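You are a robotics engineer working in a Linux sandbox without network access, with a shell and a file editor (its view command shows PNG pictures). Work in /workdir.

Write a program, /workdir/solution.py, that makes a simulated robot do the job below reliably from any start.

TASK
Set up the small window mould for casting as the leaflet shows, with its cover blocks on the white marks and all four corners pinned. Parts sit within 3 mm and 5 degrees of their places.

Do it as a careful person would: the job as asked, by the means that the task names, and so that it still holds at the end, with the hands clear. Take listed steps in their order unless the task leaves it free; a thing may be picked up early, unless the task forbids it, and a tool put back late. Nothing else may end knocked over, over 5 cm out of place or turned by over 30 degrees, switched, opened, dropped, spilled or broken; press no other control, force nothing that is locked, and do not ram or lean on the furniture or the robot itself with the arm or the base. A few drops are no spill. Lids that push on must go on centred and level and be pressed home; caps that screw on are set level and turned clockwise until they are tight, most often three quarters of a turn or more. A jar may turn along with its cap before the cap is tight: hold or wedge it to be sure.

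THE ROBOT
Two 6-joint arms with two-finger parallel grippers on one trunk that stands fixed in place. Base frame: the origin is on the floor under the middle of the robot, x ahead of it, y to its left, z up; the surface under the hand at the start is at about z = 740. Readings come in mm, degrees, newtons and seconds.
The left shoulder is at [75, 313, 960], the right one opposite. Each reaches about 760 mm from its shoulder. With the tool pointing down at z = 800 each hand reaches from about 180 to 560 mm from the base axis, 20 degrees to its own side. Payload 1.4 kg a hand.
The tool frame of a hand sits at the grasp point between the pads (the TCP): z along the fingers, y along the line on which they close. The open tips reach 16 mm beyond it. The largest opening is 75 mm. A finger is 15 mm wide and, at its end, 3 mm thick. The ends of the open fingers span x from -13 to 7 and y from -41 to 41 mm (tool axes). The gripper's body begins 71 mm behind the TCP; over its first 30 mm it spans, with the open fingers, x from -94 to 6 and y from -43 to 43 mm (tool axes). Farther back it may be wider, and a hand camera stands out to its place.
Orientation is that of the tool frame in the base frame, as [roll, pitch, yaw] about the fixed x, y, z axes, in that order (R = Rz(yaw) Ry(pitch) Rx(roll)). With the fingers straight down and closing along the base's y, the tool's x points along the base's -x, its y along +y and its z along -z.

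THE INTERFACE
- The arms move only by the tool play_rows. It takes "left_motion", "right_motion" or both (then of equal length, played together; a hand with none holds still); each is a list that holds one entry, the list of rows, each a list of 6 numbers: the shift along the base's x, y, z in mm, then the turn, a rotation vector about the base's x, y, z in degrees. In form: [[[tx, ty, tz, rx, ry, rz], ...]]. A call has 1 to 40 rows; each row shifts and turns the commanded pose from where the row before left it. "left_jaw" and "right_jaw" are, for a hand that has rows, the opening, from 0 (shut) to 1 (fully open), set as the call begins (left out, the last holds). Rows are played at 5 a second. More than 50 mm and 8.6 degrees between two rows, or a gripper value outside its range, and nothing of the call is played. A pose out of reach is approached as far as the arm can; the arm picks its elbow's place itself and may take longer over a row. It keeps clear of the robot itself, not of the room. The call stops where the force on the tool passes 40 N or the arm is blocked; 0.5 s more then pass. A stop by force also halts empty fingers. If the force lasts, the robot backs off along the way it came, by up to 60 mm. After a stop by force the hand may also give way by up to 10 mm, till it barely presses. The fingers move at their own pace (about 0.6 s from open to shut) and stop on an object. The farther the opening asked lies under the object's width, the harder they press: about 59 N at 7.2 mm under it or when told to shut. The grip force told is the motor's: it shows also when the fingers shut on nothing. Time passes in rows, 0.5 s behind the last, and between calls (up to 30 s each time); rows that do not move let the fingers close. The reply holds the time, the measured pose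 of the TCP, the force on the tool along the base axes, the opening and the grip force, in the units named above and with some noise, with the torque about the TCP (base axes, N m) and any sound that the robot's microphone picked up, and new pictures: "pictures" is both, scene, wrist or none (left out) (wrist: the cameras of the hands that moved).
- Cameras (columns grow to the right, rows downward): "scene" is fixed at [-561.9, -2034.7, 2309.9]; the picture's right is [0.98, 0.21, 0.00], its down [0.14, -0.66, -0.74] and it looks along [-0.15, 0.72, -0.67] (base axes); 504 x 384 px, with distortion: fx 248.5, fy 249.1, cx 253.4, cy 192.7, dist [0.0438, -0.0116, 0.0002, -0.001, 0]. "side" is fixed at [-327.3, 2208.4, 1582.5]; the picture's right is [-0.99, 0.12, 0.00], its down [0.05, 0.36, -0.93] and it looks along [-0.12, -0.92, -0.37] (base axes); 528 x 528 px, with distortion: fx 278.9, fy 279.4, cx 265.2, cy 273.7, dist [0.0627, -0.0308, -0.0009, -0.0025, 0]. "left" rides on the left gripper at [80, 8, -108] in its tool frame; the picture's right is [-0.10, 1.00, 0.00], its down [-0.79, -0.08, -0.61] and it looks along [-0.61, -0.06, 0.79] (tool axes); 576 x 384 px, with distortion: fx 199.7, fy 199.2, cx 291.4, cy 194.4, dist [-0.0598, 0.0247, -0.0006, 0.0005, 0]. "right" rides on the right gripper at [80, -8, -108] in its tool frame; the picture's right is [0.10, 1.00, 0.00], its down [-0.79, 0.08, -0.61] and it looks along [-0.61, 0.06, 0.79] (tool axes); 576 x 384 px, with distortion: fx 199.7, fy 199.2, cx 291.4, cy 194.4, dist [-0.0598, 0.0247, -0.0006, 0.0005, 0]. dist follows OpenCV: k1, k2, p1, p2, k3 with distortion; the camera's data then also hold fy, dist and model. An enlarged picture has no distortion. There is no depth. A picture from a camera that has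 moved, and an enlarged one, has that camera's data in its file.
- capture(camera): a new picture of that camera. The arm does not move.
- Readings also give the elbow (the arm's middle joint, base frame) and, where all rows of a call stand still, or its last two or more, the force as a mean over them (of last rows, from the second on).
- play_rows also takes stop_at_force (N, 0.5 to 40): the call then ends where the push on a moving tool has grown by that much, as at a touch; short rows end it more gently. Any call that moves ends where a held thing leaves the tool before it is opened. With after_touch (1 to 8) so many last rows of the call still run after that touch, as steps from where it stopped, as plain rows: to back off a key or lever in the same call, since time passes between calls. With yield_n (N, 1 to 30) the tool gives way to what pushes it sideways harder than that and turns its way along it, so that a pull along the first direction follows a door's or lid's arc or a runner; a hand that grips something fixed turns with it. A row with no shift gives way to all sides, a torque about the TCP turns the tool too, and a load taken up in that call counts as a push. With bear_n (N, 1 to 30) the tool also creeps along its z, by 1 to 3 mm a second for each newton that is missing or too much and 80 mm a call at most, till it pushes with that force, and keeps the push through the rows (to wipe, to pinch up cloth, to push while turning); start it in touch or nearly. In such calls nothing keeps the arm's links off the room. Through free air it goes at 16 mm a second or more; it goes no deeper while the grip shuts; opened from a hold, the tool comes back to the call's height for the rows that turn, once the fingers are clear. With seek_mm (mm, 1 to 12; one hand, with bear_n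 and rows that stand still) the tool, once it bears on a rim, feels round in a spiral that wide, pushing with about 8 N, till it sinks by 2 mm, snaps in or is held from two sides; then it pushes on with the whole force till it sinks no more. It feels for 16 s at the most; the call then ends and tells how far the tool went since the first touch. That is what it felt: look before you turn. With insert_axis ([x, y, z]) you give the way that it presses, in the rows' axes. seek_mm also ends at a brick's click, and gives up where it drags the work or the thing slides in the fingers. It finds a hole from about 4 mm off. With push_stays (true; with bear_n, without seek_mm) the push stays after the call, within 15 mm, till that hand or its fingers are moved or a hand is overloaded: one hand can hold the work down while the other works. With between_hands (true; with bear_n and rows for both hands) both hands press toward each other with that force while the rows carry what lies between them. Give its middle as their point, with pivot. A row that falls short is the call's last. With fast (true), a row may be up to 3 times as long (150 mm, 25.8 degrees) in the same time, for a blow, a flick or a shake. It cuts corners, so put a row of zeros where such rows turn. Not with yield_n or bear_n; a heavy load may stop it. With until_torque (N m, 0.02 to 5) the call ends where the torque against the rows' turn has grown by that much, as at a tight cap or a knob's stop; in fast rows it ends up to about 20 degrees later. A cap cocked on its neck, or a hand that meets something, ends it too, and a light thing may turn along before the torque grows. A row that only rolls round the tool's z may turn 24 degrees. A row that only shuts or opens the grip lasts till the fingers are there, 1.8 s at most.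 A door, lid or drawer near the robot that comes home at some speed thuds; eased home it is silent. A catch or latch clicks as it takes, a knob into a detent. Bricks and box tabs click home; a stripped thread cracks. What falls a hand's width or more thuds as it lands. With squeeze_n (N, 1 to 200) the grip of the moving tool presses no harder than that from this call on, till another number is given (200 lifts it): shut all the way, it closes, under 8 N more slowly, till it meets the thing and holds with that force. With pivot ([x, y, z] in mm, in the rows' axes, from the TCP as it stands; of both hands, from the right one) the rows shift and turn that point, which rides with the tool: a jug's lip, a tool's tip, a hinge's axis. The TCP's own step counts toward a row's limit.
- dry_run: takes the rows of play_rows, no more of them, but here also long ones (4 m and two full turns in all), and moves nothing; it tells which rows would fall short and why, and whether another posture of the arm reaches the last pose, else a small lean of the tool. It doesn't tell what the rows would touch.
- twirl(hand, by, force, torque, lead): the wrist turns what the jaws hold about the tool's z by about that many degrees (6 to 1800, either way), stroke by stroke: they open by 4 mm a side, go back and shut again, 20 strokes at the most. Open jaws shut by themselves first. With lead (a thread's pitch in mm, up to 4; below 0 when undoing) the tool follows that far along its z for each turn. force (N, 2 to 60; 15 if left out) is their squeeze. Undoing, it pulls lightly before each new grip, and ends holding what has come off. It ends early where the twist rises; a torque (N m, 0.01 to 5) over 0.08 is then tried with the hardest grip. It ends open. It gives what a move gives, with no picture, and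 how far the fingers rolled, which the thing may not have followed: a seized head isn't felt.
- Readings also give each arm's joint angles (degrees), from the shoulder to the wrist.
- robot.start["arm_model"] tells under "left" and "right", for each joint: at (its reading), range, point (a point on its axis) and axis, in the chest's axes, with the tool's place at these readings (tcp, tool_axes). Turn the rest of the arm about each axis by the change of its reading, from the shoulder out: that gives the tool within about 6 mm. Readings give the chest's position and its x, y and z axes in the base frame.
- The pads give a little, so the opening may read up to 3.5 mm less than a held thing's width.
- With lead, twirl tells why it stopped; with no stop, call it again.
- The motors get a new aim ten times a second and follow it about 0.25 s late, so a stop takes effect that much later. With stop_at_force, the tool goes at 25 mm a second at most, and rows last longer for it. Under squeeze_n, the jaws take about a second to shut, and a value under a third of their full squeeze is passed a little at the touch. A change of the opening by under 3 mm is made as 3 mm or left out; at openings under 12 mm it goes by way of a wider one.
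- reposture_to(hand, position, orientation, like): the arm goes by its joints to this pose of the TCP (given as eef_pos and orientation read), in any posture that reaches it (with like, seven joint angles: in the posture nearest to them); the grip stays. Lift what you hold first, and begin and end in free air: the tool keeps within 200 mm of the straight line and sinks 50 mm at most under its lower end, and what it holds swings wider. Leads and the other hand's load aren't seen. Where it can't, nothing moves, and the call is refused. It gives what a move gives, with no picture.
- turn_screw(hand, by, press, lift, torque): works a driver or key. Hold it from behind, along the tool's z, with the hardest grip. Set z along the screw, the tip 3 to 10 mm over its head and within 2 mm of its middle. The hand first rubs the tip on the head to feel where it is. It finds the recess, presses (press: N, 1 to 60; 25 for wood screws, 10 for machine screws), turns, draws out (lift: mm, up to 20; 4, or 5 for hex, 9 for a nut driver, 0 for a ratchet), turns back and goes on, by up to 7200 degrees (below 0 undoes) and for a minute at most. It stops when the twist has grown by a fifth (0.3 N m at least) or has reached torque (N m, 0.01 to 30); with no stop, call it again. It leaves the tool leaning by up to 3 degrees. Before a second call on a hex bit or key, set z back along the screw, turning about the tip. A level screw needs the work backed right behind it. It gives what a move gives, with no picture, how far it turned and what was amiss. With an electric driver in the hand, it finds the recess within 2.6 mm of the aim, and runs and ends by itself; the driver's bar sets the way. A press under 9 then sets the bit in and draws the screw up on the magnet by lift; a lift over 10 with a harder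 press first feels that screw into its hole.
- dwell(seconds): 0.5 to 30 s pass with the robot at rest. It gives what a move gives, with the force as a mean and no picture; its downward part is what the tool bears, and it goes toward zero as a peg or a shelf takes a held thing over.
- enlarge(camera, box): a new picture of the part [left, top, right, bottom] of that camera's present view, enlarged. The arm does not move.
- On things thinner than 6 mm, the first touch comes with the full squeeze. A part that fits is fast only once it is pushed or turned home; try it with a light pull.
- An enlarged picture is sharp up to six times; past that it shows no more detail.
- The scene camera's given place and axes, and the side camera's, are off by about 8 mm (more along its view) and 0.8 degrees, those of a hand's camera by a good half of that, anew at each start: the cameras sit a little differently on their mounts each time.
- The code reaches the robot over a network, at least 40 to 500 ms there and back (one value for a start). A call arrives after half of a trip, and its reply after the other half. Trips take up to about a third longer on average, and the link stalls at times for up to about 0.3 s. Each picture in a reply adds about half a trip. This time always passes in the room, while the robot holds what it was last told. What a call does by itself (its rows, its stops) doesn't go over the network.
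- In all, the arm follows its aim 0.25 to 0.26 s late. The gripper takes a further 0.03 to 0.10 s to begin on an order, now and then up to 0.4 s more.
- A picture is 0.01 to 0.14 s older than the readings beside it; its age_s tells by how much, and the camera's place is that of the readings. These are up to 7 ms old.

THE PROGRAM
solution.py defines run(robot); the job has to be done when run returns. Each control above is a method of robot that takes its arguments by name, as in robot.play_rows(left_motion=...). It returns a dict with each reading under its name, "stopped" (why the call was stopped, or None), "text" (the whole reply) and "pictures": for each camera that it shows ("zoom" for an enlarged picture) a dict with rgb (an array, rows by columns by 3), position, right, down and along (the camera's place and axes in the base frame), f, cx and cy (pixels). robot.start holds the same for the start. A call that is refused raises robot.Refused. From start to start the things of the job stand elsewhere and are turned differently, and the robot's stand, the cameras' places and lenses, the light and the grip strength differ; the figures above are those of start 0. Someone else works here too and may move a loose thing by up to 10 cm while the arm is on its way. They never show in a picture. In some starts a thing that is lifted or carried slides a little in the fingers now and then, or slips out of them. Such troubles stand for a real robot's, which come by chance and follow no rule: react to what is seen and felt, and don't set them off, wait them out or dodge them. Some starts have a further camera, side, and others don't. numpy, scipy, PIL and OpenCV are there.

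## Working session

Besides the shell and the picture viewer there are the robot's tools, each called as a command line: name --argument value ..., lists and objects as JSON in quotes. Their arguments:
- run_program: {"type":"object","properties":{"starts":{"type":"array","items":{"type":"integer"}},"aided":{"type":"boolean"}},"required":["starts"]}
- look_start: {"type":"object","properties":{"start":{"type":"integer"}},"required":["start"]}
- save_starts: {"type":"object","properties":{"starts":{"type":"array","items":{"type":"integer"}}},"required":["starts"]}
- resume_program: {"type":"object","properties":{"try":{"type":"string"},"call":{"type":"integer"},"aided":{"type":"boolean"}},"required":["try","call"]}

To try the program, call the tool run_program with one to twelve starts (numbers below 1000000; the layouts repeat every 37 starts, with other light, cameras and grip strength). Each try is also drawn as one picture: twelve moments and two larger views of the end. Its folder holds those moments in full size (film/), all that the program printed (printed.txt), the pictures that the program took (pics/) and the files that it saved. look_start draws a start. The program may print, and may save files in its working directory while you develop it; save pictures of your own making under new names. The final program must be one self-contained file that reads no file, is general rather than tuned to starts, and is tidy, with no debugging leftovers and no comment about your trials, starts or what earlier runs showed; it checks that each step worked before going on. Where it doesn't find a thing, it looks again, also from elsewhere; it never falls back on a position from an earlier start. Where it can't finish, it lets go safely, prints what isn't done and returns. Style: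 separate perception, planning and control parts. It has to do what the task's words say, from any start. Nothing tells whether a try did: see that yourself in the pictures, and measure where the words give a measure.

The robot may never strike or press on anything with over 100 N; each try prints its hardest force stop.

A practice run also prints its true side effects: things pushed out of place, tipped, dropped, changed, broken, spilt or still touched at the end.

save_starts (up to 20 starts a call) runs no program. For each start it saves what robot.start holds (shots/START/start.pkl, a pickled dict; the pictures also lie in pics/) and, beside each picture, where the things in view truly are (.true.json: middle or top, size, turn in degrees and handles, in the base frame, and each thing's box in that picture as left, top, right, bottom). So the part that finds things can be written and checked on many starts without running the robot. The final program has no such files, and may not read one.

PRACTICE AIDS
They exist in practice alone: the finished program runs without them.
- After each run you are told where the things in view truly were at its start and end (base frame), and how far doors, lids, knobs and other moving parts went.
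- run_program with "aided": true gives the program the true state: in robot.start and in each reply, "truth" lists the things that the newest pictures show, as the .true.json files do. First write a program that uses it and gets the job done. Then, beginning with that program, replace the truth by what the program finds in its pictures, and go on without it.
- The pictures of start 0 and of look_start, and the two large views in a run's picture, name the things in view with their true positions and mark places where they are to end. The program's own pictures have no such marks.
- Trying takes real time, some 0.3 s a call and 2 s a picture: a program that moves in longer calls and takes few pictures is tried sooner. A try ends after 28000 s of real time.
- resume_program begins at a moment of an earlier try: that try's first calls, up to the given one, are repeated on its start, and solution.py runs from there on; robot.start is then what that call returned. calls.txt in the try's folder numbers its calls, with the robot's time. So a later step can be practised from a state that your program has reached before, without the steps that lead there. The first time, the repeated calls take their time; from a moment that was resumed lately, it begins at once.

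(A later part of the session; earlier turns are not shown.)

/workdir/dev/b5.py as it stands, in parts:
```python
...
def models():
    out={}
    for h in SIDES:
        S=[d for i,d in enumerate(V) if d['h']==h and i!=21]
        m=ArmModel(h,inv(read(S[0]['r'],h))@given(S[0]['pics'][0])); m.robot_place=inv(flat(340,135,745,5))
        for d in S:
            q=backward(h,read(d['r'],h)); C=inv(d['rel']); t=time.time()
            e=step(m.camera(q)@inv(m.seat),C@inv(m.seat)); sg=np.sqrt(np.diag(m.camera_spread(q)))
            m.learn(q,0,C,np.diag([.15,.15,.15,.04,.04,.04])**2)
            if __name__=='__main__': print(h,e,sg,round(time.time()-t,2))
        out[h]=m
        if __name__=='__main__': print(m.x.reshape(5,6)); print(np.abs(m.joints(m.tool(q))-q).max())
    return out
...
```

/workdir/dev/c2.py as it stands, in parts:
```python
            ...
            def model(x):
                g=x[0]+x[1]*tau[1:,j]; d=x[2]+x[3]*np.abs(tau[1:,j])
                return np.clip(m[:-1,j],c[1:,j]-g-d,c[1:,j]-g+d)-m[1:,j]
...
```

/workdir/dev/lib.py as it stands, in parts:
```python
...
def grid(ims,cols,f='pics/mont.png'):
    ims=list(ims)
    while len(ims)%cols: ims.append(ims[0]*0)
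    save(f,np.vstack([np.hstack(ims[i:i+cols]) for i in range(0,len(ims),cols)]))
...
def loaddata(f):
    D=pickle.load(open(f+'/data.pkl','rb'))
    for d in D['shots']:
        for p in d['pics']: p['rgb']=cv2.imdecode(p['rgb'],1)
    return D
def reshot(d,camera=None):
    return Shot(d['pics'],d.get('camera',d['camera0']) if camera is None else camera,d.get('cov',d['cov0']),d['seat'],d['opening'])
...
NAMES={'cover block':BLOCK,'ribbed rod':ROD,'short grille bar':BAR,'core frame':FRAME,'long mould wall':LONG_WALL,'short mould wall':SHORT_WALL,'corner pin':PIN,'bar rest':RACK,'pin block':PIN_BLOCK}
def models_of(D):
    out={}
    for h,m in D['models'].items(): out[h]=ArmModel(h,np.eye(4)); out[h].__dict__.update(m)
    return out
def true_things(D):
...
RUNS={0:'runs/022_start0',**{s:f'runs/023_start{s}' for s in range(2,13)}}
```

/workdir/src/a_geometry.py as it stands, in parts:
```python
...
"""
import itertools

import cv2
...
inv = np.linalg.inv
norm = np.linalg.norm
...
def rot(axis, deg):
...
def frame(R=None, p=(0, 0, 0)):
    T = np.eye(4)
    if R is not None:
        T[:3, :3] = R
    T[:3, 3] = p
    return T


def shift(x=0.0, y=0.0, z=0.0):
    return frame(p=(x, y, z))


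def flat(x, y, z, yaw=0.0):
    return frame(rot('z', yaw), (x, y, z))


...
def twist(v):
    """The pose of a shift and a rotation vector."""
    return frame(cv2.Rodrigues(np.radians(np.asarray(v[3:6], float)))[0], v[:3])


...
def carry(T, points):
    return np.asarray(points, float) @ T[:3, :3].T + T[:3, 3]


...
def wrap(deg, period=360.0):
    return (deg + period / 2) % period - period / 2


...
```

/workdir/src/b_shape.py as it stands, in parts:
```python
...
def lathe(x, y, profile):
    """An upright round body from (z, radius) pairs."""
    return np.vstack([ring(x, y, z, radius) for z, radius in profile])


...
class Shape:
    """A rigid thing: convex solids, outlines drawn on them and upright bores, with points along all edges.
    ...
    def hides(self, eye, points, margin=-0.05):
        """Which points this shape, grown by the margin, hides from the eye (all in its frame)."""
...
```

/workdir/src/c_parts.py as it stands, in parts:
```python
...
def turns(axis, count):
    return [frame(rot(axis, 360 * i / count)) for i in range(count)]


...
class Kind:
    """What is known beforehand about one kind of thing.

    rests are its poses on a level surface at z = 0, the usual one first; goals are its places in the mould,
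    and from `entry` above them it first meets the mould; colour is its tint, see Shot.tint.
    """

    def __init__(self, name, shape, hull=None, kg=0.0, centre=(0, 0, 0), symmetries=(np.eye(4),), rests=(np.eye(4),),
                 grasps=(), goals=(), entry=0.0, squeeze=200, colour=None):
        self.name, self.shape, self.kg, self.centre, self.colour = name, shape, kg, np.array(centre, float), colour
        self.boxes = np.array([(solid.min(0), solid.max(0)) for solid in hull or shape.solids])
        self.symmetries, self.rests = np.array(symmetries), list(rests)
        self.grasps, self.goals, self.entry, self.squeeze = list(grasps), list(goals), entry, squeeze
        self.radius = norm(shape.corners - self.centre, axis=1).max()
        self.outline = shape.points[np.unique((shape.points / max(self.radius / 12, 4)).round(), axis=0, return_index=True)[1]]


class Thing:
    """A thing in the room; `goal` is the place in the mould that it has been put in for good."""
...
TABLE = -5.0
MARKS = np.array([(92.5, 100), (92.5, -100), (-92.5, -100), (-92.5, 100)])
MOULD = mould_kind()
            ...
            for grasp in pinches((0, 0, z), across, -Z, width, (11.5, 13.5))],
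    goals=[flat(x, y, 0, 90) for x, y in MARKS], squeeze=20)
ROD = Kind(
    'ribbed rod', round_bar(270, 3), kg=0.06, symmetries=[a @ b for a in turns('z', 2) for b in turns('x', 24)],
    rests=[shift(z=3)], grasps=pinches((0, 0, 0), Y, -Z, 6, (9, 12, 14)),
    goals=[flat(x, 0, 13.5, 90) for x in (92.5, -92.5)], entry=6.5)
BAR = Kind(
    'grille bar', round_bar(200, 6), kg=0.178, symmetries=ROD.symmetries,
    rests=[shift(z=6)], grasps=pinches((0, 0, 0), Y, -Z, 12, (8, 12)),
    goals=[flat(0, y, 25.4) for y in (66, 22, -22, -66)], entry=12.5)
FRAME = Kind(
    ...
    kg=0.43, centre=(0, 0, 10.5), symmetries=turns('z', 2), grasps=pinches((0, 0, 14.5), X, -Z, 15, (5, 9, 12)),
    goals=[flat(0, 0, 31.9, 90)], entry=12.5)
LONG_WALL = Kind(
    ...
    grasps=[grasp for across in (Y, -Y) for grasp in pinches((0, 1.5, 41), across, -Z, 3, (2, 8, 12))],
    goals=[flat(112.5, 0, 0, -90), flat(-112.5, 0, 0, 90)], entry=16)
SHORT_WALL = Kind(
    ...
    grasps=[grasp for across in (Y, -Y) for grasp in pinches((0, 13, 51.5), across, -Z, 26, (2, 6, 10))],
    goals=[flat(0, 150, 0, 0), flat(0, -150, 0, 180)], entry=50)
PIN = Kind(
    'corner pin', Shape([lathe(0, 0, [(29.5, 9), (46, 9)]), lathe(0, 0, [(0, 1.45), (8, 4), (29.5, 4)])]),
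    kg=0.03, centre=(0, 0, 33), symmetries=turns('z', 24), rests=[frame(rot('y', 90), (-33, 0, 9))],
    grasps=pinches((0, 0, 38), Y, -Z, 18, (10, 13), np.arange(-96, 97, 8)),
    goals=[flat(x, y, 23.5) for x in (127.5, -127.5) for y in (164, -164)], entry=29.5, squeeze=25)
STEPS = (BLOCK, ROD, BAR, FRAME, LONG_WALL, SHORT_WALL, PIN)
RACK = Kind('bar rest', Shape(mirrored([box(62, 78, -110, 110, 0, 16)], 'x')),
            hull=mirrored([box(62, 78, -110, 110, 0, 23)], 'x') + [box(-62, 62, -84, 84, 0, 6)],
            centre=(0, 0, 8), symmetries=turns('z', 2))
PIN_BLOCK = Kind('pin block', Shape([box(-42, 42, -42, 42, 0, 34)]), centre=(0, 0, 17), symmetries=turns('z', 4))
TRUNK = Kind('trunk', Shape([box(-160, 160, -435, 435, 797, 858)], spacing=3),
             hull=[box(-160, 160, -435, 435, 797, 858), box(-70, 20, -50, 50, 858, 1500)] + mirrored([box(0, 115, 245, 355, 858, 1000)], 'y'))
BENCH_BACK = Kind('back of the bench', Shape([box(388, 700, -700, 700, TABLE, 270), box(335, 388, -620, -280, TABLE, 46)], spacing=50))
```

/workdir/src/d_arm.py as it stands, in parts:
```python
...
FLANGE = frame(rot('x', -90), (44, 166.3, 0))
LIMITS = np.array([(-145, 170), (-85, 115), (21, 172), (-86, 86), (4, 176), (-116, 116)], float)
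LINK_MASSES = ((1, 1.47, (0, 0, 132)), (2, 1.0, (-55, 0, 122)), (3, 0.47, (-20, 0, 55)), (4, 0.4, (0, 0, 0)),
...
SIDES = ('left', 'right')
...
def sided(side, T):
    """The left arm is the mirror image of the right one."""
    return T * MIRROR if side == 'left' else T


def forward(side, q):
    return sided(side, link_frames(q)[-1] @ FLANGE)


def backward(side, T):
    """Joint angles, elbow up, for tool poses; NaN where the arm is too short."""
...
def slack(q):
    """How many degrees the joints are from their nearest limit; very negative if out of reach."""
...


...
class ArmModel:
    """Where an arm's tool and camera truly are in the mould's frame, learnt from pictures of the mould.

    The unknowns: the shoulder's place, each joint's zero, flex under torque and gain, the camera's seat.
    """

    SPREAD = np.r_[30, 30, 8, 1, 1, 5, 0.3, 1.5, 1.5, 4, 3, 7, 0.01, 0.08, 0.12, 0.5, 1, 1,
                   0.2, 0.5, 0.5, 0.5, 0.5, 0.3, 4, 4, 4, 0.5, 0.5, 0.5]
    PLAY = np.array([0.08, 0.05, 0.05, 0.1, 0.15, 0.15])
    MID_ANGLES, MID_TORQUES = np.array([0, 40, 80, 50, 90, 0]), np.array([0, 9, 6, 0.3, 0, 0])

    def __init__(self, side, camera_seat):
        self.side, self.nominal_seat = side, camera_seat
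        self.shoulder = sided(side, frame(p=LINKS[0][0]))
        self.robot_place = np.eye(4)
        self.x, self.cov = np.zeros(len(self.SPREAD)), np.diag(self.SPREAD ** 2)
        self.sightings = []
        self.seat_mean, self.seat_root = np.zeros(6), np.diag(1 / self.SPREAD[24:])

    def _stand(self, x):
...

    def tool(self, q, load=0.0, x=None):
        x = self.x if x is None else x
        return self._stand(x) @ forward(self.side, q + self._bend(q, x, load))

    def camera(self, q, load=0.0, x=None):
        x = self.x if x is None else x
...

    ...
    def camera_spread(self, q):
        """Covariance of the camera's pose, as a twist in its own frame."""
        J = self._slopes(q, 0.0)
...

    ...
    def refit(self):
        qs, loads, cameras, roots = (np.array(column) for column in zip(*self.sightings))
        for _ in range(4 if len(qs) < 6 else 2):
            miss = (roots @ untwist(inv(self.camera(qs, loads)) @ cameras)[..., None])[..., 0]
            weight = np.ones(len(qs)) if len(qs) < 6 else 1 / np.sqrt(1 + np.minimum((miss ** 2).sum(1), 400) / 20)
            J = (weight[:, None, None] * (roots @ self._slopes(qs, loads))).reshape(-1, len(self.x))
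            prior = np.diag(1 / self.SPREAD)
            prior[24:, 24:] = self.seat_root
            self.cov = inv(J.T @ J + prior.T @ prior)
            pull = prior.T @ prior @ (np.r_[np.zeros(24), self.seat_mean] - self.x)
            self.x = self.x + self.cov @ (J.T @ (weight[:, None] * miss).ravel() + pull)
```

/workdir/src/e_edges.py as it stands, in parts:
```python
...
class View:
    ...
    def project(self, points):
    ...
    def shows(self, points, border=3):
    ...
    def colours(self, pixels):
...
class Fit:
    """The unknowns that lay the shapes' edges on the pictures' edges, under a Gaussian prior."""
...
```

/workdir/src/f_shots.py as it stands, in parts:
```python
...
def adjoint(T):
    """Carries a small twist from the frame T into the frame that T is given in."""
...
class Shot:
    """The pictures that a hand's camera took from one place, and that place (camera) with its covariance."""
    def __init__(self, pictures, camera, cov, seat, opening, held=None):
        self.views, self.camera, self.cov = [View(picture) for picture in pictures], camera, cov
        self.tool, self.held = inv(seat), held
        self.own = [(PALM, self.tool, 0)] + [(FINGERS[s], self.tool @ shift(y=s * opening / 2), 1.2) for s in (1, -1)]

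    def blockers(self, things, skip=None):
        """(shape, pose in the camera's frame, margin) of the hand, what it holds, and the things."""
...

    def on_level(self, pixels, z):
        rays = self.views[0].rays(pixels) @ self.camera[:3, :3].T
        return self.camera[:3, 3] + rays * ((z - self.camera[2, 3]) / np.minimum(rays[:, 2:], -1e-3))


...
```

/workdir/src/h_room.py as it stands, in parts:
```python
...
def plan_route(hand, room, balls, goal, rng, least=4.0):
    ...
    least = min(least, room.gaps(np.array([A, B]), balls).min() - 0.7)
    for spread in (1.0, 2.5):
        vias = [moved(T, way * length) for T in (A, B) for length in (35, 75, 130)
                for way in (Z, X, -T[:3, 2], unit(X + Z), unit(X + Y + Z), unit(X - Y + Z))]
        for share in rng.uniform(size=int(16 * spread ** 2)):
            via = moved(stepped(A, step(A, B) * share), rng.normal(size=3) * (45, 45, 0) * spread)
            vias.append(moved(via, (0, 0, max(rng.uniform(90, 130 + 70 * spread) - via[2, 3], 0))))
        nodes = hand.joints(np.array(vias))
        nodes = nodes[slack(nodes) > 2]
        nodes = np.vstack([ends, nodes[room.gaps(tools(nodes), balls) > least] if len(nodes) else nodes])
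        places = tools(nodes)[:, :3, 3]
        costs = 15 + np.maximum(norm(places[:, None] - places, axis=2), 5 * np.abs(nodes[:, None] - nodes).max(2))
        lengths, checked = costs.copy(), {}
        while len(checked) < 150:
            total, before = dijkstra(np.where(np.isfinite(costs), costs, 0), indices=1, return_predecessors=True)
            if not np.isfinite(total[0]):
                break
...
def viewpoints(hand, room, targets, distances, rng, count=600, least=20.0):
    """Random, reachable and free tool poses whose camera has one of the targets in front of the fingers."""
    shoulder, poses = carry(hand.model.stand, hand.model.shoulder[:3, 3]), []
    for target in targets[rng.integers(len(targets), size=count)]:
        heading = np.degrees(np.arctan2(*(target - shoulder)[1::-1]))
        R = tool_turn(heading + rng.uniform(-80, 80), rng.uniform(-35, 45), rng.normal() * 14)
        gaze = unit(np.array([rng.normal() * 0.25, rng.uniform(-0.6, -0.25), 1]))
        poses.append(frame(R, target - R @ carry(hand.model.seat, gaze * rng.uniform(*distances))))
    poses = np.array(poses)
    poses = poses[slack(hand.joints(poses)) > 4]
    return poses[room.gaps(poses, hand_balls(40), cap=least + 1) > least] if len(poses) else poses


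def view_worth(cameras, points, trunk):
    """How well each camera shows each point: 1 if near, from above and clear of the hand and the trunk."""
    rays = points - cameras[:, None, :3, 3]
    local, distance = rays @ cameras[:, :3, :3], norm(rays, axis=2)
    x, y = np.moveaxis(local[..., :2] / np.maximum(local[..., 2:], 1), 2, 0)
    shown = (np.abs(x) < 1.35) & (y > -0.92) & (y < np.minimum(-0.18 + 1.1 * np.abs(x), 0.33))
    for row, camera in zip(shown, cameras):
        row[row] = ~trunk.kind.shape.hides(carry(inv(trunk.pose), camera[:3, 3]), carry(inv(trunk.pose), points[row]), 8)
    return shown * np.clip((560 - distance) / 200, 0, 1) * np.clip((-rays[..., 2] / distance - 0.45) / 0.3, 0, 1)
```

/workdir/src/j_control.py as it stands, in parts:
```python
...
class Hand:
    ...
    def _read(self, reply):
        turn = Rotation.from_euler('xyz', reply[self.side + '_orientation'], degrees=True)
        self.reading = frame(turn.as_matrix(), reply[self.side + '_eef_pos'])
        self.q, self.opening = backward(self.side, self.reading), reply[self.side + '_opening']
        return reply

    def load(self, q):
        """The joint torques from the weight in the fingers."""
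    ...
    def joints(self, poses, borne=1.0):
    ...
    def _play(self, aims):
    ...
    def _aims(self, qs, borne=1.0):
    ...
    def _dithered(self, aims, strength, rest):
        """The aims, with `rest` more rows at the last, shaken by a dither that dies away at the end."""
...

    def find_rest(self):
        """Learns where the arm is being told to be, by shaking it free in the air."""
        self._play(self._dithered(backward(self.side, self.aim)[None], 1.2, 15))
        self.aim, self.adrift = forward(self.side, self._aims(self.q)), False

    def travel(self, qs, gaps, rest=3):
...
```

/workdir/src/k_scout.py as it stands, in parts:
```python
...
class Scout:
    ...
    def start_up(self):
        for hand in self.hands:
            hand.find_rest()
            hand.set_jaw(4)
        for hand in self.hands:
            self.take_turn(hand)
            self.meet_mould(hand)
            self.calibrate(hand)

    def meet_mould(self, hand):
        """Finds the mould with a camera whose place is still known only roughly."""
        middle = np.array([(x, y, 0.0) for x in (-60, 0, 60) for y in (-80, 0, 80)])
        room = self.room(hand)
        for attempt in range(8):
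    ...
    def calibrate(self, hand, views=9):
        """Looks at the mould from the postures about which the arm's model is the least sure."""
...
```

```bash
cd /workdir; export OMP_NUM_THREADS=1
python - <<'E'
s=open('src/d_arm.py').read()
s=s.replace("(21, 172)","(25, 172)")
s=s.replace("""    SPREAD = np.r_[30, 30, 8, 1, 1, 5, 0.3, 1.5, 1.5, 4, 3, 7, 0.01, 0.08, 0.12, 0.5, 1, 1,
                   0.2, 0.5, 0.5, 0.5, 0.5, 0.3, 4, 4, 4, 0.5, 0.5, 0.5]
""","""    MEAN = np.r_[0, 0, -2.5, 0, -0.85, 0, 0, 0.8, 0, 0, 0, 0, 0, 0.03, 0.03, 0.38, 0.5, 0.3, -0.1, 0.1, 0, 0, -0.1, 0, np.zeros(6)]
    SPREAD = np.r_[30, 30, 5, 0.4, 0.5, 5, 0.3, 0.6, 1.0, 2.8, 2.2, 4.5, 0.01, 0.06, 0.1, 0.3, 0.5, 0.5,
                   0.15, 0.35, 0.25, 0.35, 0.3, 0.12, 3.5, 3.5, 5.5, 0.35, 0.4, 0.45]
""")
s=s.replace("self.x, self.cov = np.zeros(len(self.SPREAD)), np.diag","self.x, self.cov = self.MEAN.copy(), np.diag")
s=s.replace("        self.seat_mean, self.seat_root = np.zeros(6), np.diag(1 / self.SPREAD[24:])\n","")
s=s.replace("""            prior = np.diag(1 / self.SPREAD)
            prior[24:, 24:] = self.seat_root
            self.cov = inv(J.T @ J + prior.T @ prior)
            pull = prior.T @ prior @ (np.r_[np.zeros(24), self.seat_mean] - self.x)
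""","""            self.cov = inv(J.T @ J + np.diag(self.SPREAD ** -2))
            pull = (self.MEAN - self.x) / self.SPREAD ** 2
""")
s=s.replace("""    def tool(self, q, load=0.0, x=None):""","""    def anchor(self):
        \"\"\"A point in the middle of the workspace, where the readings err the least: as read, and in the world.\"\"\"
        read = sided(self.side, frame(np.diag([-1.0, 1, -1]), (440, -300, 880)))
        return read[:3, 3], self.tool(backward(self.side, read))[:3, 3]

    def tool(self, q, load=0.0, x=None):""")
open('src/d_arm.py','w').write(s)
s=open('src/j_control.py').read()
s=s.replace('''    def find_rest(self):
        """Learns where the arm is being told to be, by shaking it free in the air."""
        self._play(self._dithered(backward(self.side, self.aim)[None], 1.2, 15))
        self.aim, self.adrift = forward(self.side, self._aims(self.q)), False
''','''    def resync(self):
        """Gives the arm, in free air, an absolute pose to hold, so that later rows add up from a known place."""
        aim = forward(self.side, self._aims(self.q))
        place, turn = aim[:3, 3].round(1), Rotation.from_matrix(aim[:3, :3]).as_euler('xyz', degrees=True).round(1)
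        self._read(self.robot.reposture_to(hand=self.side, position=place.tolist(), orientation=turn.tolist(), like=self.posture))
        self.aim, self.adrift = frame(Rotation.from_euler('xyz', turn, degrees=True).as_matrix(), place), False
''')
s=s.replace("""reply[self.side + '_opening']
        return reply""","""reply[self.side + '_opening']
        self.posture = [float(angle) for angle in reply[self.side + '_joint angles']]
        return reply""")
open('src/j_control.py','w').write(s)
s=open('src/k_scout.py').read()
s=s.replace("hand.find_rest()","hand.resync()")
s=s.replace("""            self.calibrate(hand)

""","""            self.calibrate(hand)
        (read_a, true_a), (read_b, true_b) = (hand.model.anchor() for hand in self.hands)
        turn = rot('z', np.degrees(np.arctan2(*(true_b - true_a)[1::-1]) - np.arctan2(*(read_b - read_a)[1::-1])))
        self.trunk.pose = frame(turn, (true_a + true_b - turn @ (read_a + read_b)) / 2)

""")
open('src/k_scout.py','w').write(s)
s=open('src/h_room.py').read()
s=s.replace("nodes = nodes[slack(nodes) > 2]","nodes = nodes[slack(nodes) > 4]").replace("poses[slack(hand.joints(poses)) > 4]","poses[slack(hand.joints(poses)) > 7]")
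open('src/h_room.py','w').write(s)
E
python - <<'E'
import sys; sys.path.insert(0,'dev')
from lib import *
print([k for k in pickle.load(open('shots/0/start.pkl','rb')) if 'joint' in k])
for s,f in RUNS.items():
    D=loaddata(f); W,things=true_things(D); Ms=models_of(D)
    for m in Ms.values(): m.refit(); m.refit()
    (ra,ta),(rb,tb)=(m.anchor() for m in Ms.values())
    turn = rot('z', np.degrees(np.arctan2(*(tb - ta)[1::-1]) - np.arctan2(*(rb - ra)[1::-1])))
    P=frame(turn,(ta+tb-turn@(ra+rb))/2); print(s,(carry(inv(W)@P,[(160,300,800),(160,-300,800)])-[(160,300,800),(160,-300,800)]).ravel().round(1),end=' | ')
E
```

```text
['left_joint angles', 'right_joint angles']
0 [-0.4  2.1 -1.5 -0.3  2.1 -1.5] | 2 [ 0.3  0.1 -0.6  0.5  0.1 -0.6] | 3 [ 0.5  0.6 -0.5  0.8  0.6 -0.5] | 4 [ 0.  -0.8 -1.4  1.3 -0.8 -1.4] | 5 [ 0.2 -0.2 -1.4  1.  -0.2 -1.4] | 6 [-0.  -1.  -0.6  1.4 -1.  -0.6] | 7 [ 0.4  0.6 -1.2 -0.6  0.6 -1.2] | 8 [ 0.5 -0.2 -1.4  0.5 -0.2 -1.4] | 9 [ 0.2 -0.3 -1.9  0.6 -0.3 -1.9] | 10 [-0.4 -0.9  0.8  0.5 -0.9  0.8] | 11 [ 0.6 -0.5 -1.6  2.  -0.4 -1.6] | 12 [-0.1  0.5 -1.2  0.4  0.5 -1.2] | 
```

```bash
cd /workdir; export OMP_NUM_THREADS=1
cat >> dev/lib.py <<'E'
def shots_of(D):
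    Ms=models_of(D); out=[]
    for d in D['shots']:
        sh=reshot(d,d['camera'] if d.get('fixed') else Ms[d['side']].camera(d['q'])); sh.n=d['n']; sh.side=d['side']
        if not d.get('fixed'): sh.cov=Ms[d['side']].camera_spread(d['q'])
        out.append(sh)
    return out
E
cat > dev/g7.py <<'E'
import sys; sys.path.insert(0,'dev')
from lib import *
rng=np.random.default_rng(0)
def skin(shape,n=400):
    out=[]
    for c in shape.solids:
        h=ConvexHull(c); tri=c[h.simplices]; A=norm(np.cross(tri[:,1]-tri[:,0],tri[:,2]-tri[:,0]),axis=1)
        out+=[(t,a) for t,a in zip(tri,A)]
    A=np.array([a for _,a in out]); i=rng.choice(len(out),n,p=A/A.sum()); w=rng.dirichlet([1.5,1.5,1.5],n)
    return (np.array([out[k][0] for k in i])*w[:,:,None]).sum(1)
SK={k:skin(k.shape) for k in list(NAMES.values())+[MOULD]}; SK[PIN]=SK[PIN][SK[PIN][:,2]>30]
cells=np.array([(x,y,TABLE) for x in range(-190,381,15) for y in range(-630,631,15)],float)
R={}
for s,f in RUNS.items():
    D=loaddata(f); W,things=true_things(D); things+=[Thing(MOULD,np.eye(4)),Thing(TRUNK,W),Thing(BENCH_BACK,np.eye(4))]; refs={'left':[],'right':[]}
    for sh in shots_of(D)[-16:]+shots_of(D)[3:6]:
        col=lambda P:np.log(sh.views[0].colours(sh.views[0].project(carry(inv(sh.camera),P)))+4) if len(P) else np.zeros((0,3))
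        P=cells[sh.shows(cells,things)]
        if len(P)<100: continue
        c=col(P); ref=np.median(c,0); refs[sh.side].append([ref[0]-ref[1],ref[2]-ref[1],ref[1]])
        def add(k,c): c=c-ref; R.setdefault(k,[]).append(np.c_[c[:,0]-c[:,1],c[:,2]-c[:,1],c[:,1]])
        add('wood',c)
        for t in things[:-2]:
            if norm(t.centre-sh.camera[:3,3])>450: continue
            P=carry(t.pose,SK[t.kind]); P=P[sh.shows(P,things,t)]; P=P[~t.kind.shape.hides(carry(inv(t.pose),sh.camera[:3,3]),carry(inv(t.pose),P))]
            add(t.kind.name,col(P))
    print(s,*[f'{np.mean(r,0)}±{np.std(r,0)}' for r in refs.values()])
ims=[]
for k,v in R.items():
    v=np.vstack(v); print(f'{k:12}',len(v),*[np.percentile(v[:,i],[10,50,90]) for i in range(3)])
    H=np.histogram2d(v[:,1],v[:,0],bins=120,range=[[-1.2,1.2],[-1.2,1.2]])[0]; im=cv2.applyColorMap((255*np.log1p(H)/np.log1p(H.max())).astype(np.uint8),cv2.COLORMAP_INFERNO)[:,:,::-1]
    im=cv2.resize(im,None,fx=2.5,fy=2.5,interpolation=0); im[150]=90; im[:,150]=90; cv2.putText(im,k,(5,20),0,.6,(255,255,255),1); ims.append(im)
grid(ims,4)
E
python dev/g7.py
```

```text
0 [ 0.08 -0.09  5.17]±[0.01 0.01 0.07] [ 0.09 -0.11  5.03]±[0.   0.01 0.06]
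2 [ 0.09 -0.12  5.07]±[0.01 0.01 0.07] [ 0.04 -0.11  5.01]±[0.   0.01 0.04]
3 [ 0.13 -0.16  5.16]±[0.01 0.01 0.08] [ 0.1  -0.12  5.2 ]±[0.01 0.01 0.05]
4 [ 0.07 -0.08  5.11]±[0.   0.01 0.06] [ 0.08 -0.08  4.77]±[0.   0.01 0.06]
5 [ 0.11 -0.19  5.03]±[0.   0.01 0.07] [ 0.11 -0.19  5.04]±[0.   0.01 0.07]
6 [ 0.1  -0.11  5.16]±[0.   0.01 0.05] [ 0.09 -0.09  5.07]±[0.   0.01 0.04]
7 [ 0.09 -0.09  4.97]±[0.01 0.01 0.05] [ 0.11 -0.09  4.97]±[0.   0.01 0.04]
8 [ 0.08 -0.09  5.1 ]±[0.   0.01 0.07] [ 0.07 -0.09  5.09]±[0.   0.01 0.04]
9 [ 0.14 -0.15  5.02]±[0.01 0.01 0.06] [ 0.14 -0.14  5.16]±[0.   0.01 0.07]
10 [ 0.08 -0.1   5.12]±[0.01 0.01 0.09] [ 0.06 -0.08  5.17]±[0.   0.   0.05]
11 [ 0.12 -0.14  5.19]±[0.01 0.01 0.05] [ 0.11 -0.14  5.18]±[0.   0.01 0.05]
12 [ 0.07 -0.09  4.95]±[0.01 0.01 0.07] [ 0.13 -0.13  4.9 ]±[0.   0.   0.07]
wood         130713 [-0.02 -0.    0.02] [-0.03  0.    0.03] [-0.26  0.    0.09]
cover block  33209 [-0.09 -0.07 -0.03] [0.03 0.06 0.08] [-0.37  0.06  0.38]
grille bar   26341 [-0.12 -0.1  -0.03] [0.05 0.12 0.15] [-0.43 -0.02  0.3 ]
ribbed rod   14828 [0.06 0.19 0.26] [-0.17 -0.09 -0.02] [-0.59 -0.37 -0.19]
core frame   9357 [-0.02  0.06  0.15] [-0.91 -0.44 -0.15] [-0.65 -0.17  0.33]
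bar rest     2462 [0.05 0.11 0.15] [-0.22 -0.16 -0.07] [-0.81 -0.31  0.03]
mould        8321 [-0.08 -0.05 -0.  ] [0.04 0.07 0.1 ] [-1.12 -0.43 -0.08]
corner pin   21122 [0.14 0.54 0.75] [-0.04  0.01  0.05] [-1.29 -0.59 -0.2 ]
short wall   12599 [-0.46 -0.32 -0.12] [-0.21 -0.11 -0.02] [-1.11 -0.52  0.12]
long wall    15491 [-0.41 -0.26 -0.12] [0.19 0.37 0.5 ] [-1.15 -0.64 -0.11]
pin block    6194 [0.04 0.1  0.17] [-0.25 -0.17 -0.1 ] [-0.91  0.05  0.23]
```

View /workdir/pics/mont.png

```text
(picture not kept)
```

```bash
cd /workdir; export OMP_NUM_THREADS=1
python - <<'E'
s=open('src/c_parts.py').read()
s=s.replace('''    rests are its poses on a level surface at z = 0, the usual one first; goals are its places in the mould,
    and from `entry` above them it first meets the mould; colour is its tint, see Shot.tint.
    """
''','''    rests are its poses on a level surface at z = 0, the usual one first, and stored is its pose in its holder.
    goals are its places in the mould; from `entry` above them it first meets the mould.
    colour is (hue, hue's half width, least and most saturation) against the bench's wood, see Shot.tint.
    """
''')
s=s.replace('''grasps=(), goals=(), entry=0.0, squeeze=200, colour=None):
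''','''stored=(), grasps=(), goals=(), entry=0.0, squeeze=200, colour=None, painted=None):
''')
s=s.replace('''        self.symmetries, self.rests = np.array(symmetries), list(rests)
''','''        self.symmetries, self.rests, self.stored = np.array(symmetries), list(rests), list(stored)
        self.painted = painted or shape
''')
s=s.replace("goals=[flat(x, y, 0, 90) for x, y in MARKS], squeeze=20)","goals=[flat(x, y, 0, 90) for x, y in MARKS], squeeze=20, colour=(139, 28, 0.035, 0.2))")
s=s.replace("rests=[shift(z=3)], grasps","rests=[shift(z=3)], stored=[shift(z=19)], grasps").replace("entry=6.5)","entry=6.5, colour=(-25, 16, 0.08, 0.5))")
s=s.replace("rests=[shift(z=6)], grasps","rests=[shift(z=6)], stored=[shift(z=22)], grasps").replace("(66, 22, -22, -66)], entry=12.5)","(66, 22, -22, -66)], entry=12.5, colour=(130, 22, 0.055, 0.3))")
s=s.replace("goals=[flat(0, 0, 31.9, 90)], entry=12.5)","goals=[flat(0, 0, 31.9, 90)], entry=12.5, colour=(-86, 15, 0.11, 9))")
s=s.replace("entry=16)","entry=16, colour=(125, 15, 0.16, 9))").replace("entry=50)","entry=50, colour=(-161, 18, 0.08, 9))")
s=s.replace("rests=[frame(rot('y', 90), (-33, 0, 9))],","rests=[frame(rot('y', 90), (-33, 0, 9))], stored=[shift(z=4.5)],")
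s=s.replace("entry=29.5, squeeze=25)","entry=29.5, squeeze=25,\n    colour=(0, 11, 0.16, 9), painted=Shape([lathe(0, 0, [(29.5, 9), (46, 9)])]))")
s=s.replace("centre=(0, 0, 8), symmetries=turns('z', 2))\nPIN_BLOCK","centre=(0, 0, 8), symmetries=turns('z', 2), colour=(-56, 15, 0.06, 0.45))\nPIN_BLOCK")
s=s.replace("centre=(0, 0, 17), symmetries=turns('z', 4))","centre=(0, 0, 17), symmetries=turns('z', 4),\n                 colour=(-60, 18, 0.06, 0.5))")
open('src/c_parts.py','w').write(s)

s=open('src/f_shots.py').read()
s=s.replace('''        self.tool, self.held = inv(seat), held
''','''        self.tool, self.held, self.fixed, self.wood = inv(seat), held, False, None
''')
s=s.replace('''    def on_level(self, pixels, z):''','''    @functools.cached_property
    def tones(self):
        """For each pixel the logarithms of red over green, of blue over green and of green."""
        red, green, blue = np.log(cv2.GaussianBlur(self.views[0].image, (0, 0), 0.7) + 4).transpose(2, 0, 1)
        return np.dstack([red - green, blue - green, green])

    @functools.cached_property
    def unmasked(self):
        """1 where a pixel is clear of the hand."""
        view = self.views[0]
        pixels = np.mgrid[4:view.height:8, 4:view.width:8][::-1].reshape(2, -1).T
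        far, clear = 1000 * view.rays(pixels), np.ones(len(pixels), bool)
        for shape, place, margin in self.blockers(()):
            clear &= ~shape.hides(inv(place)[:3, 3], carry(inv(place), far), margin + 2)
        return cv2.resize(clear.reshape(view.height // 8, -1).astype(np.float32), (view.width, view.height)) ** 4

    def tint(self, colour):
        """How much each pixel has a kind's colour, 0 to 1; without a colour, how much it is like bare wood."""
        red, blue, light = (self.tones - self.wood).astype(np.float32).transpose(2, 0, 1)
        saturation = np.hypot(red, blue)
        if colour is None:
            return np.clip(2.5 - saturation / 0.035, 0, 1) * np.clip(4 + light / 0.2, 0, 1)
        hue, width, least, most = colour
        tint = np.clip(2 - np.abs(wrap(np.degrees(np.arctan2(blue, red)) - hue)) / width, 0, 1)
        tint *= np.clip(1.3 * (saturation / least - 1), 0, 1) * np.clip(6 - 5 * saturation / most, 0, 1)
        return tint * np.clip(3 + light / 0.25, 0, 1) if least < 0.06 else tint

    def on_level(self, pixels, z):''')
s+='''

def nudged(pose, centre, x):
    """The pose, shifted and turned about the centre by a twist along the world's axes."""
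    return shift(*centre) @ twist(x) @ shift(*-centre) @ pose


def fit_thing(shots, thing, things, spread):
    """The thing's pose that fits the shots' edges best, and the Fit.

    spread is that of its shift and turn along the world's axes. With one shot the camera's own
    uncertainty is added, and the pose is as it appears from the camera's supposed place.
    """
    pose, centre, cov = thing.pose, thing.centre, np.diag(np.square(spread) + 1e-4)
    if len(shots) == 1:
        A = adjoint(shift(*-centre) @ shots[0].camera)
        cov = cov + A @ shots[0].cov @ A.T
    sights = [sight for shot in shots for sight in shot.sights(
        thing.kind.shape, lambda x, back=inv(shot.camera): back @ nudged(pose, centre, x), shot.blockers(things, thing),
        gap=2.0 if thing.kind.radius < 50 else 4.0)]
    fit = Fit(sights, cov)
    return nudged(pose, centre, fit.x), fit
'''
open('src/f_shots.py','w').write(s)
s=open('src/a_geometry.py').read()
s=s.replace("import itertools\n","import functools\nimport itertools\n")
open('src/a_geometry.py','w').write(s)
# move view_worth to the perception part
s=open('src/h_room.py').read()
i=s.index('def view_worth'); vw=s[i:]; open('src/h_room.py','w').write(s[:i].rstrip()+'\n')
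open('src/g_chart.py','w').write('''

# ============================================================================ perception: finding things on the bench

BENCH = np.array([(x, y, TABLE) for x in range(-200, 381, 30) for y in range(-630, 631, 30)], float)
OFF_MOULD = (np.abs(BENCH[:, 0]) > 160) | (np.abs(BENCH[:, 1]) > 195)


'''+vw+'''

def wood_tones(shot, things):
    """The tones of the bench's top in this shot, or None if it shows little of it."""
    cells = BENCH[OFF_MOULD][shot.shows(BENCH[OFF_MOULD], things)]
    if len(cells) < 60:
        return None
    u, v = shot.views[0].project(carry(inv(shot.camera), cells)).round().astype(int).T
    return np.median(shot.tones[v, u], axis=0)


class Chart:
    """Part of the bench from above, as several shots show it. Rows run along x, columns along y."""

    CELL, COARSE = 2.5, 8

    def __init__(self, shots, trunk, low=(-260, -700), high=(400, 700)):
        self.shots, self.trunk, self.low, self.layers = shots, trunk, np.array(low, float), {}
        self.size = np.ceil((np.array(high) - low) / self.CELL / self.COARSE).astype(int)

    def place(self, cell):
        return self.low + (np.asarray(cell) + 0.5) * self.CELL

    def layer(self, colour, z):
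        """At each cell of this height, the share of the views in which it has the colour."""
        if (colour, z) not in self.layers:
            grid = self.low + (np.indices(self.size).reshape(2, -1).T + 0.5) * self.CELL * self.COARSE
            points, size = np.c_[grid, np.full(len(grid), z)], tuple(self.size[::-1] * self.COARSE)
            total, weights = 0.0, 0.002
            for shot in self.shots:
                rays, view = points - shot.camera[:3, 3], shot.views[0]
                local, distance = rays @ shot.camera[:3, :3], norm(rays, axis=1)
                weight = np.clip((650 - distance) / 300, 0, 1) ** 2 * np.clip(-3 * rays[:, 2] / distance - 1, 0, 1)
                weight *= local[:, 2] > 0.42 * distance
                back = inv(self.trunk.pose)
                weight *= ~self.trunk.kind.shape.hides(carry(back, shot.camera[:3, 3]), carry(back, points), 12)
                if weight.any():
                    pixels = cv2.resize(view.project(local).reshape(*self.size, 2).astype(np.float32), size)
                    seen = cv2.remap(np.dstack([shot.tint(colour), shot.unmasked]), pixels, None, cv2.INTER_LINEAR)
                    weight = cv2.resize(weight.reshape(self.size).astype(np.float32), size) * seen[..., 1] ** 2
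                    total, weights = total + weight * seen[..., 0], weights + weight
            self.layers[colour, z] = (total / weights + np.zeros(size[::-1])).astype(np.float32)
        return self.layers[colour, z]

    def guesses(self, kind, rest, count):
        """The likeliest (score, pose) of a thing that rests so, from its colour inside its footprint and not around."""
        corners = carry(rest, kind.painted.corners)
        low, high = corners.min(0), corners.max(0)
        middle, reach = (low + high) / 2 * (1, 1, 0), int(norm(high[:2] - low[:2]) / 2 / self.CELL) + 6
        flat_grid = (np.indices((2 * reach + 1,) * 2).reshape(2, -1).T - reach) * self.CELL + middle[:2]
        stencils = []
        for z in [(low[2] + high[2]) / 2] if high[2] - low[2] < 19 else [low[2] + 1.5, high[2] - 1.5]:
            distance = kind.painted.distance(carry(inv(rest), np.c_[flat_grid, np.full(len(flat_grid), z)]))
            inside, around = distance < 0.8, (distance > 4) & (distance < 10)
            stencil = (inside / inside.sum() - 0.7 * around / around.sum()).reshape(2 * reach + 1, -1)
            stencils.append((self.layer(kind.colour, round(z, 1)), stencil.astype(np.float32)))
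        period = 360 if len(kind.symmetries) == 1 else 180
        yaws = np.linspace(0, period, max(int(period * reach / 100), 1) if kind.painted is kind.shape else 1, endpoint=False)
        best, best_yaw = np.zeros_like(stencils[0][0]), np.zeros_like(stencils[0][0])
        for yaw in yaws:
            turn = cv2.getRotationMatrix2D((reach, reach), yaw, 1)
            score = np.mean([cv2.filter2D(layer, -1, cv2.warpAffine(stencil, turn, stencil.shape), borderType=cv2.BORDER_CONSTANT)
                             for layer, stencil in stencils], axis=0)
            best_yaw[score > best], best = yaw, np.maximum(best, score)
        peaks = np.argwhere((best == ndimage.maximum_filter(best, 7)) & (best > 0.15))
        peaks = sorted(peaks, key=lambda cell: -best[tuple(cell)])[:count]
        return [(best[tuple(cell)], flat(*self.place(cell), 0, best_yaw[tuple(cell)]) @ shift(*-middle) @ rest) for cell in peaks]
''')
E
cat > dev/g8.py <<'E'
import sys; sys.path.insert(0,'dev')
from lib import *
def prepared(f):
    D=loaddata(f); W,things=true_things(D); S=shots_of(D); fixed=[Thing(MOULD,np.eye(4)),Thing(TRUNK,W),Thing(BENCH_BACK,np.eye(4))]
    S=[sh for side in SIDES for sh in [x for x in S if x.side==side][3:]]
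    for side in SIDES:
        w=np.median([t for sh in S if sh.side==side for t in [wood_tones(sh,fixed)] if t is not None],0)
        for sh in S:
            if sh.side==side: sh.wood=w
    return S,things,fixed
if __name__=='__main__':
    S,things,fixed=prepared(RUNS[int(sys.argv[1])]); C=Chart(S,fixed[1]); ims=[]
    for k in (None,)+STEPS+(RACK,PIN_BLOCK):
        t=time.time()
        if k is None: L=C.layer(None,TABLE)
        else:
            G=C.guesses(k,shift(z=TABLE)@(k.stored if k in(ROD,BAR) else k.rests)[0],7); L=list(C.layers.values())[-1]
            tr=[x for x in things if x.kind is k]
            print(k.name,len(tr),round(time.time()-t,1),[f'{sc:.2f}:{min([norm(carry(P,k.centre)-x.centre) for x in tr]+[999]):.0f}' for sc,P in G])
        im=np.dstack([L*255]*3).astype(np.uint8); cv2.putText(im,k.name if k else 'wood',(5,20),0,.6,(255,255,0),1); ims.append(im)
    grid(ims,3)
E
python dev/g8.py 8
```

```text
cover block 4 1.2 ['0.95:1', '0.93:1', '0.92:2', '0.91:3', '0.86:506', '0.75:468', '0.75:486']
ribbed rod 2 4.5 ['0.81:1', '0.75:1', '0.20:17']
grille bar 4 3.1 ['0.90:0', '0.89:1', '0.87:1', '0.87:2', '0.75:390', '0.65:339', '0.65:425']
core frame 1 4.2 ['0.58:3', '0.31:35', '0.31:34', '0.27:103', '0.27:49', '0.27:100', '0.26:113']
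long wall 2 14.0 ['0.63:1', '0.55:1', '0.52:35', '0.46:70', '0.42:37', '0.39:36', '0.36:135']
short wall 2 11.2 ['0.62:1', '0.57:11', '0.39:20']
corner pin 4 0.4 ['0.92:9', '0.85:2', '0.81:5', '0.74:6']
bar rest 1 4.5 ['0.60:1', '0.50:47', '0.41:87', '0.31:98', '0.30:140', '0.30:129', '0.30:140']
pin block 1 4.3 ['0.67:2', '0.56:24', '0.31:689', '0.30:662', '0.21:639', '0.19:301', '0.15:597']
```

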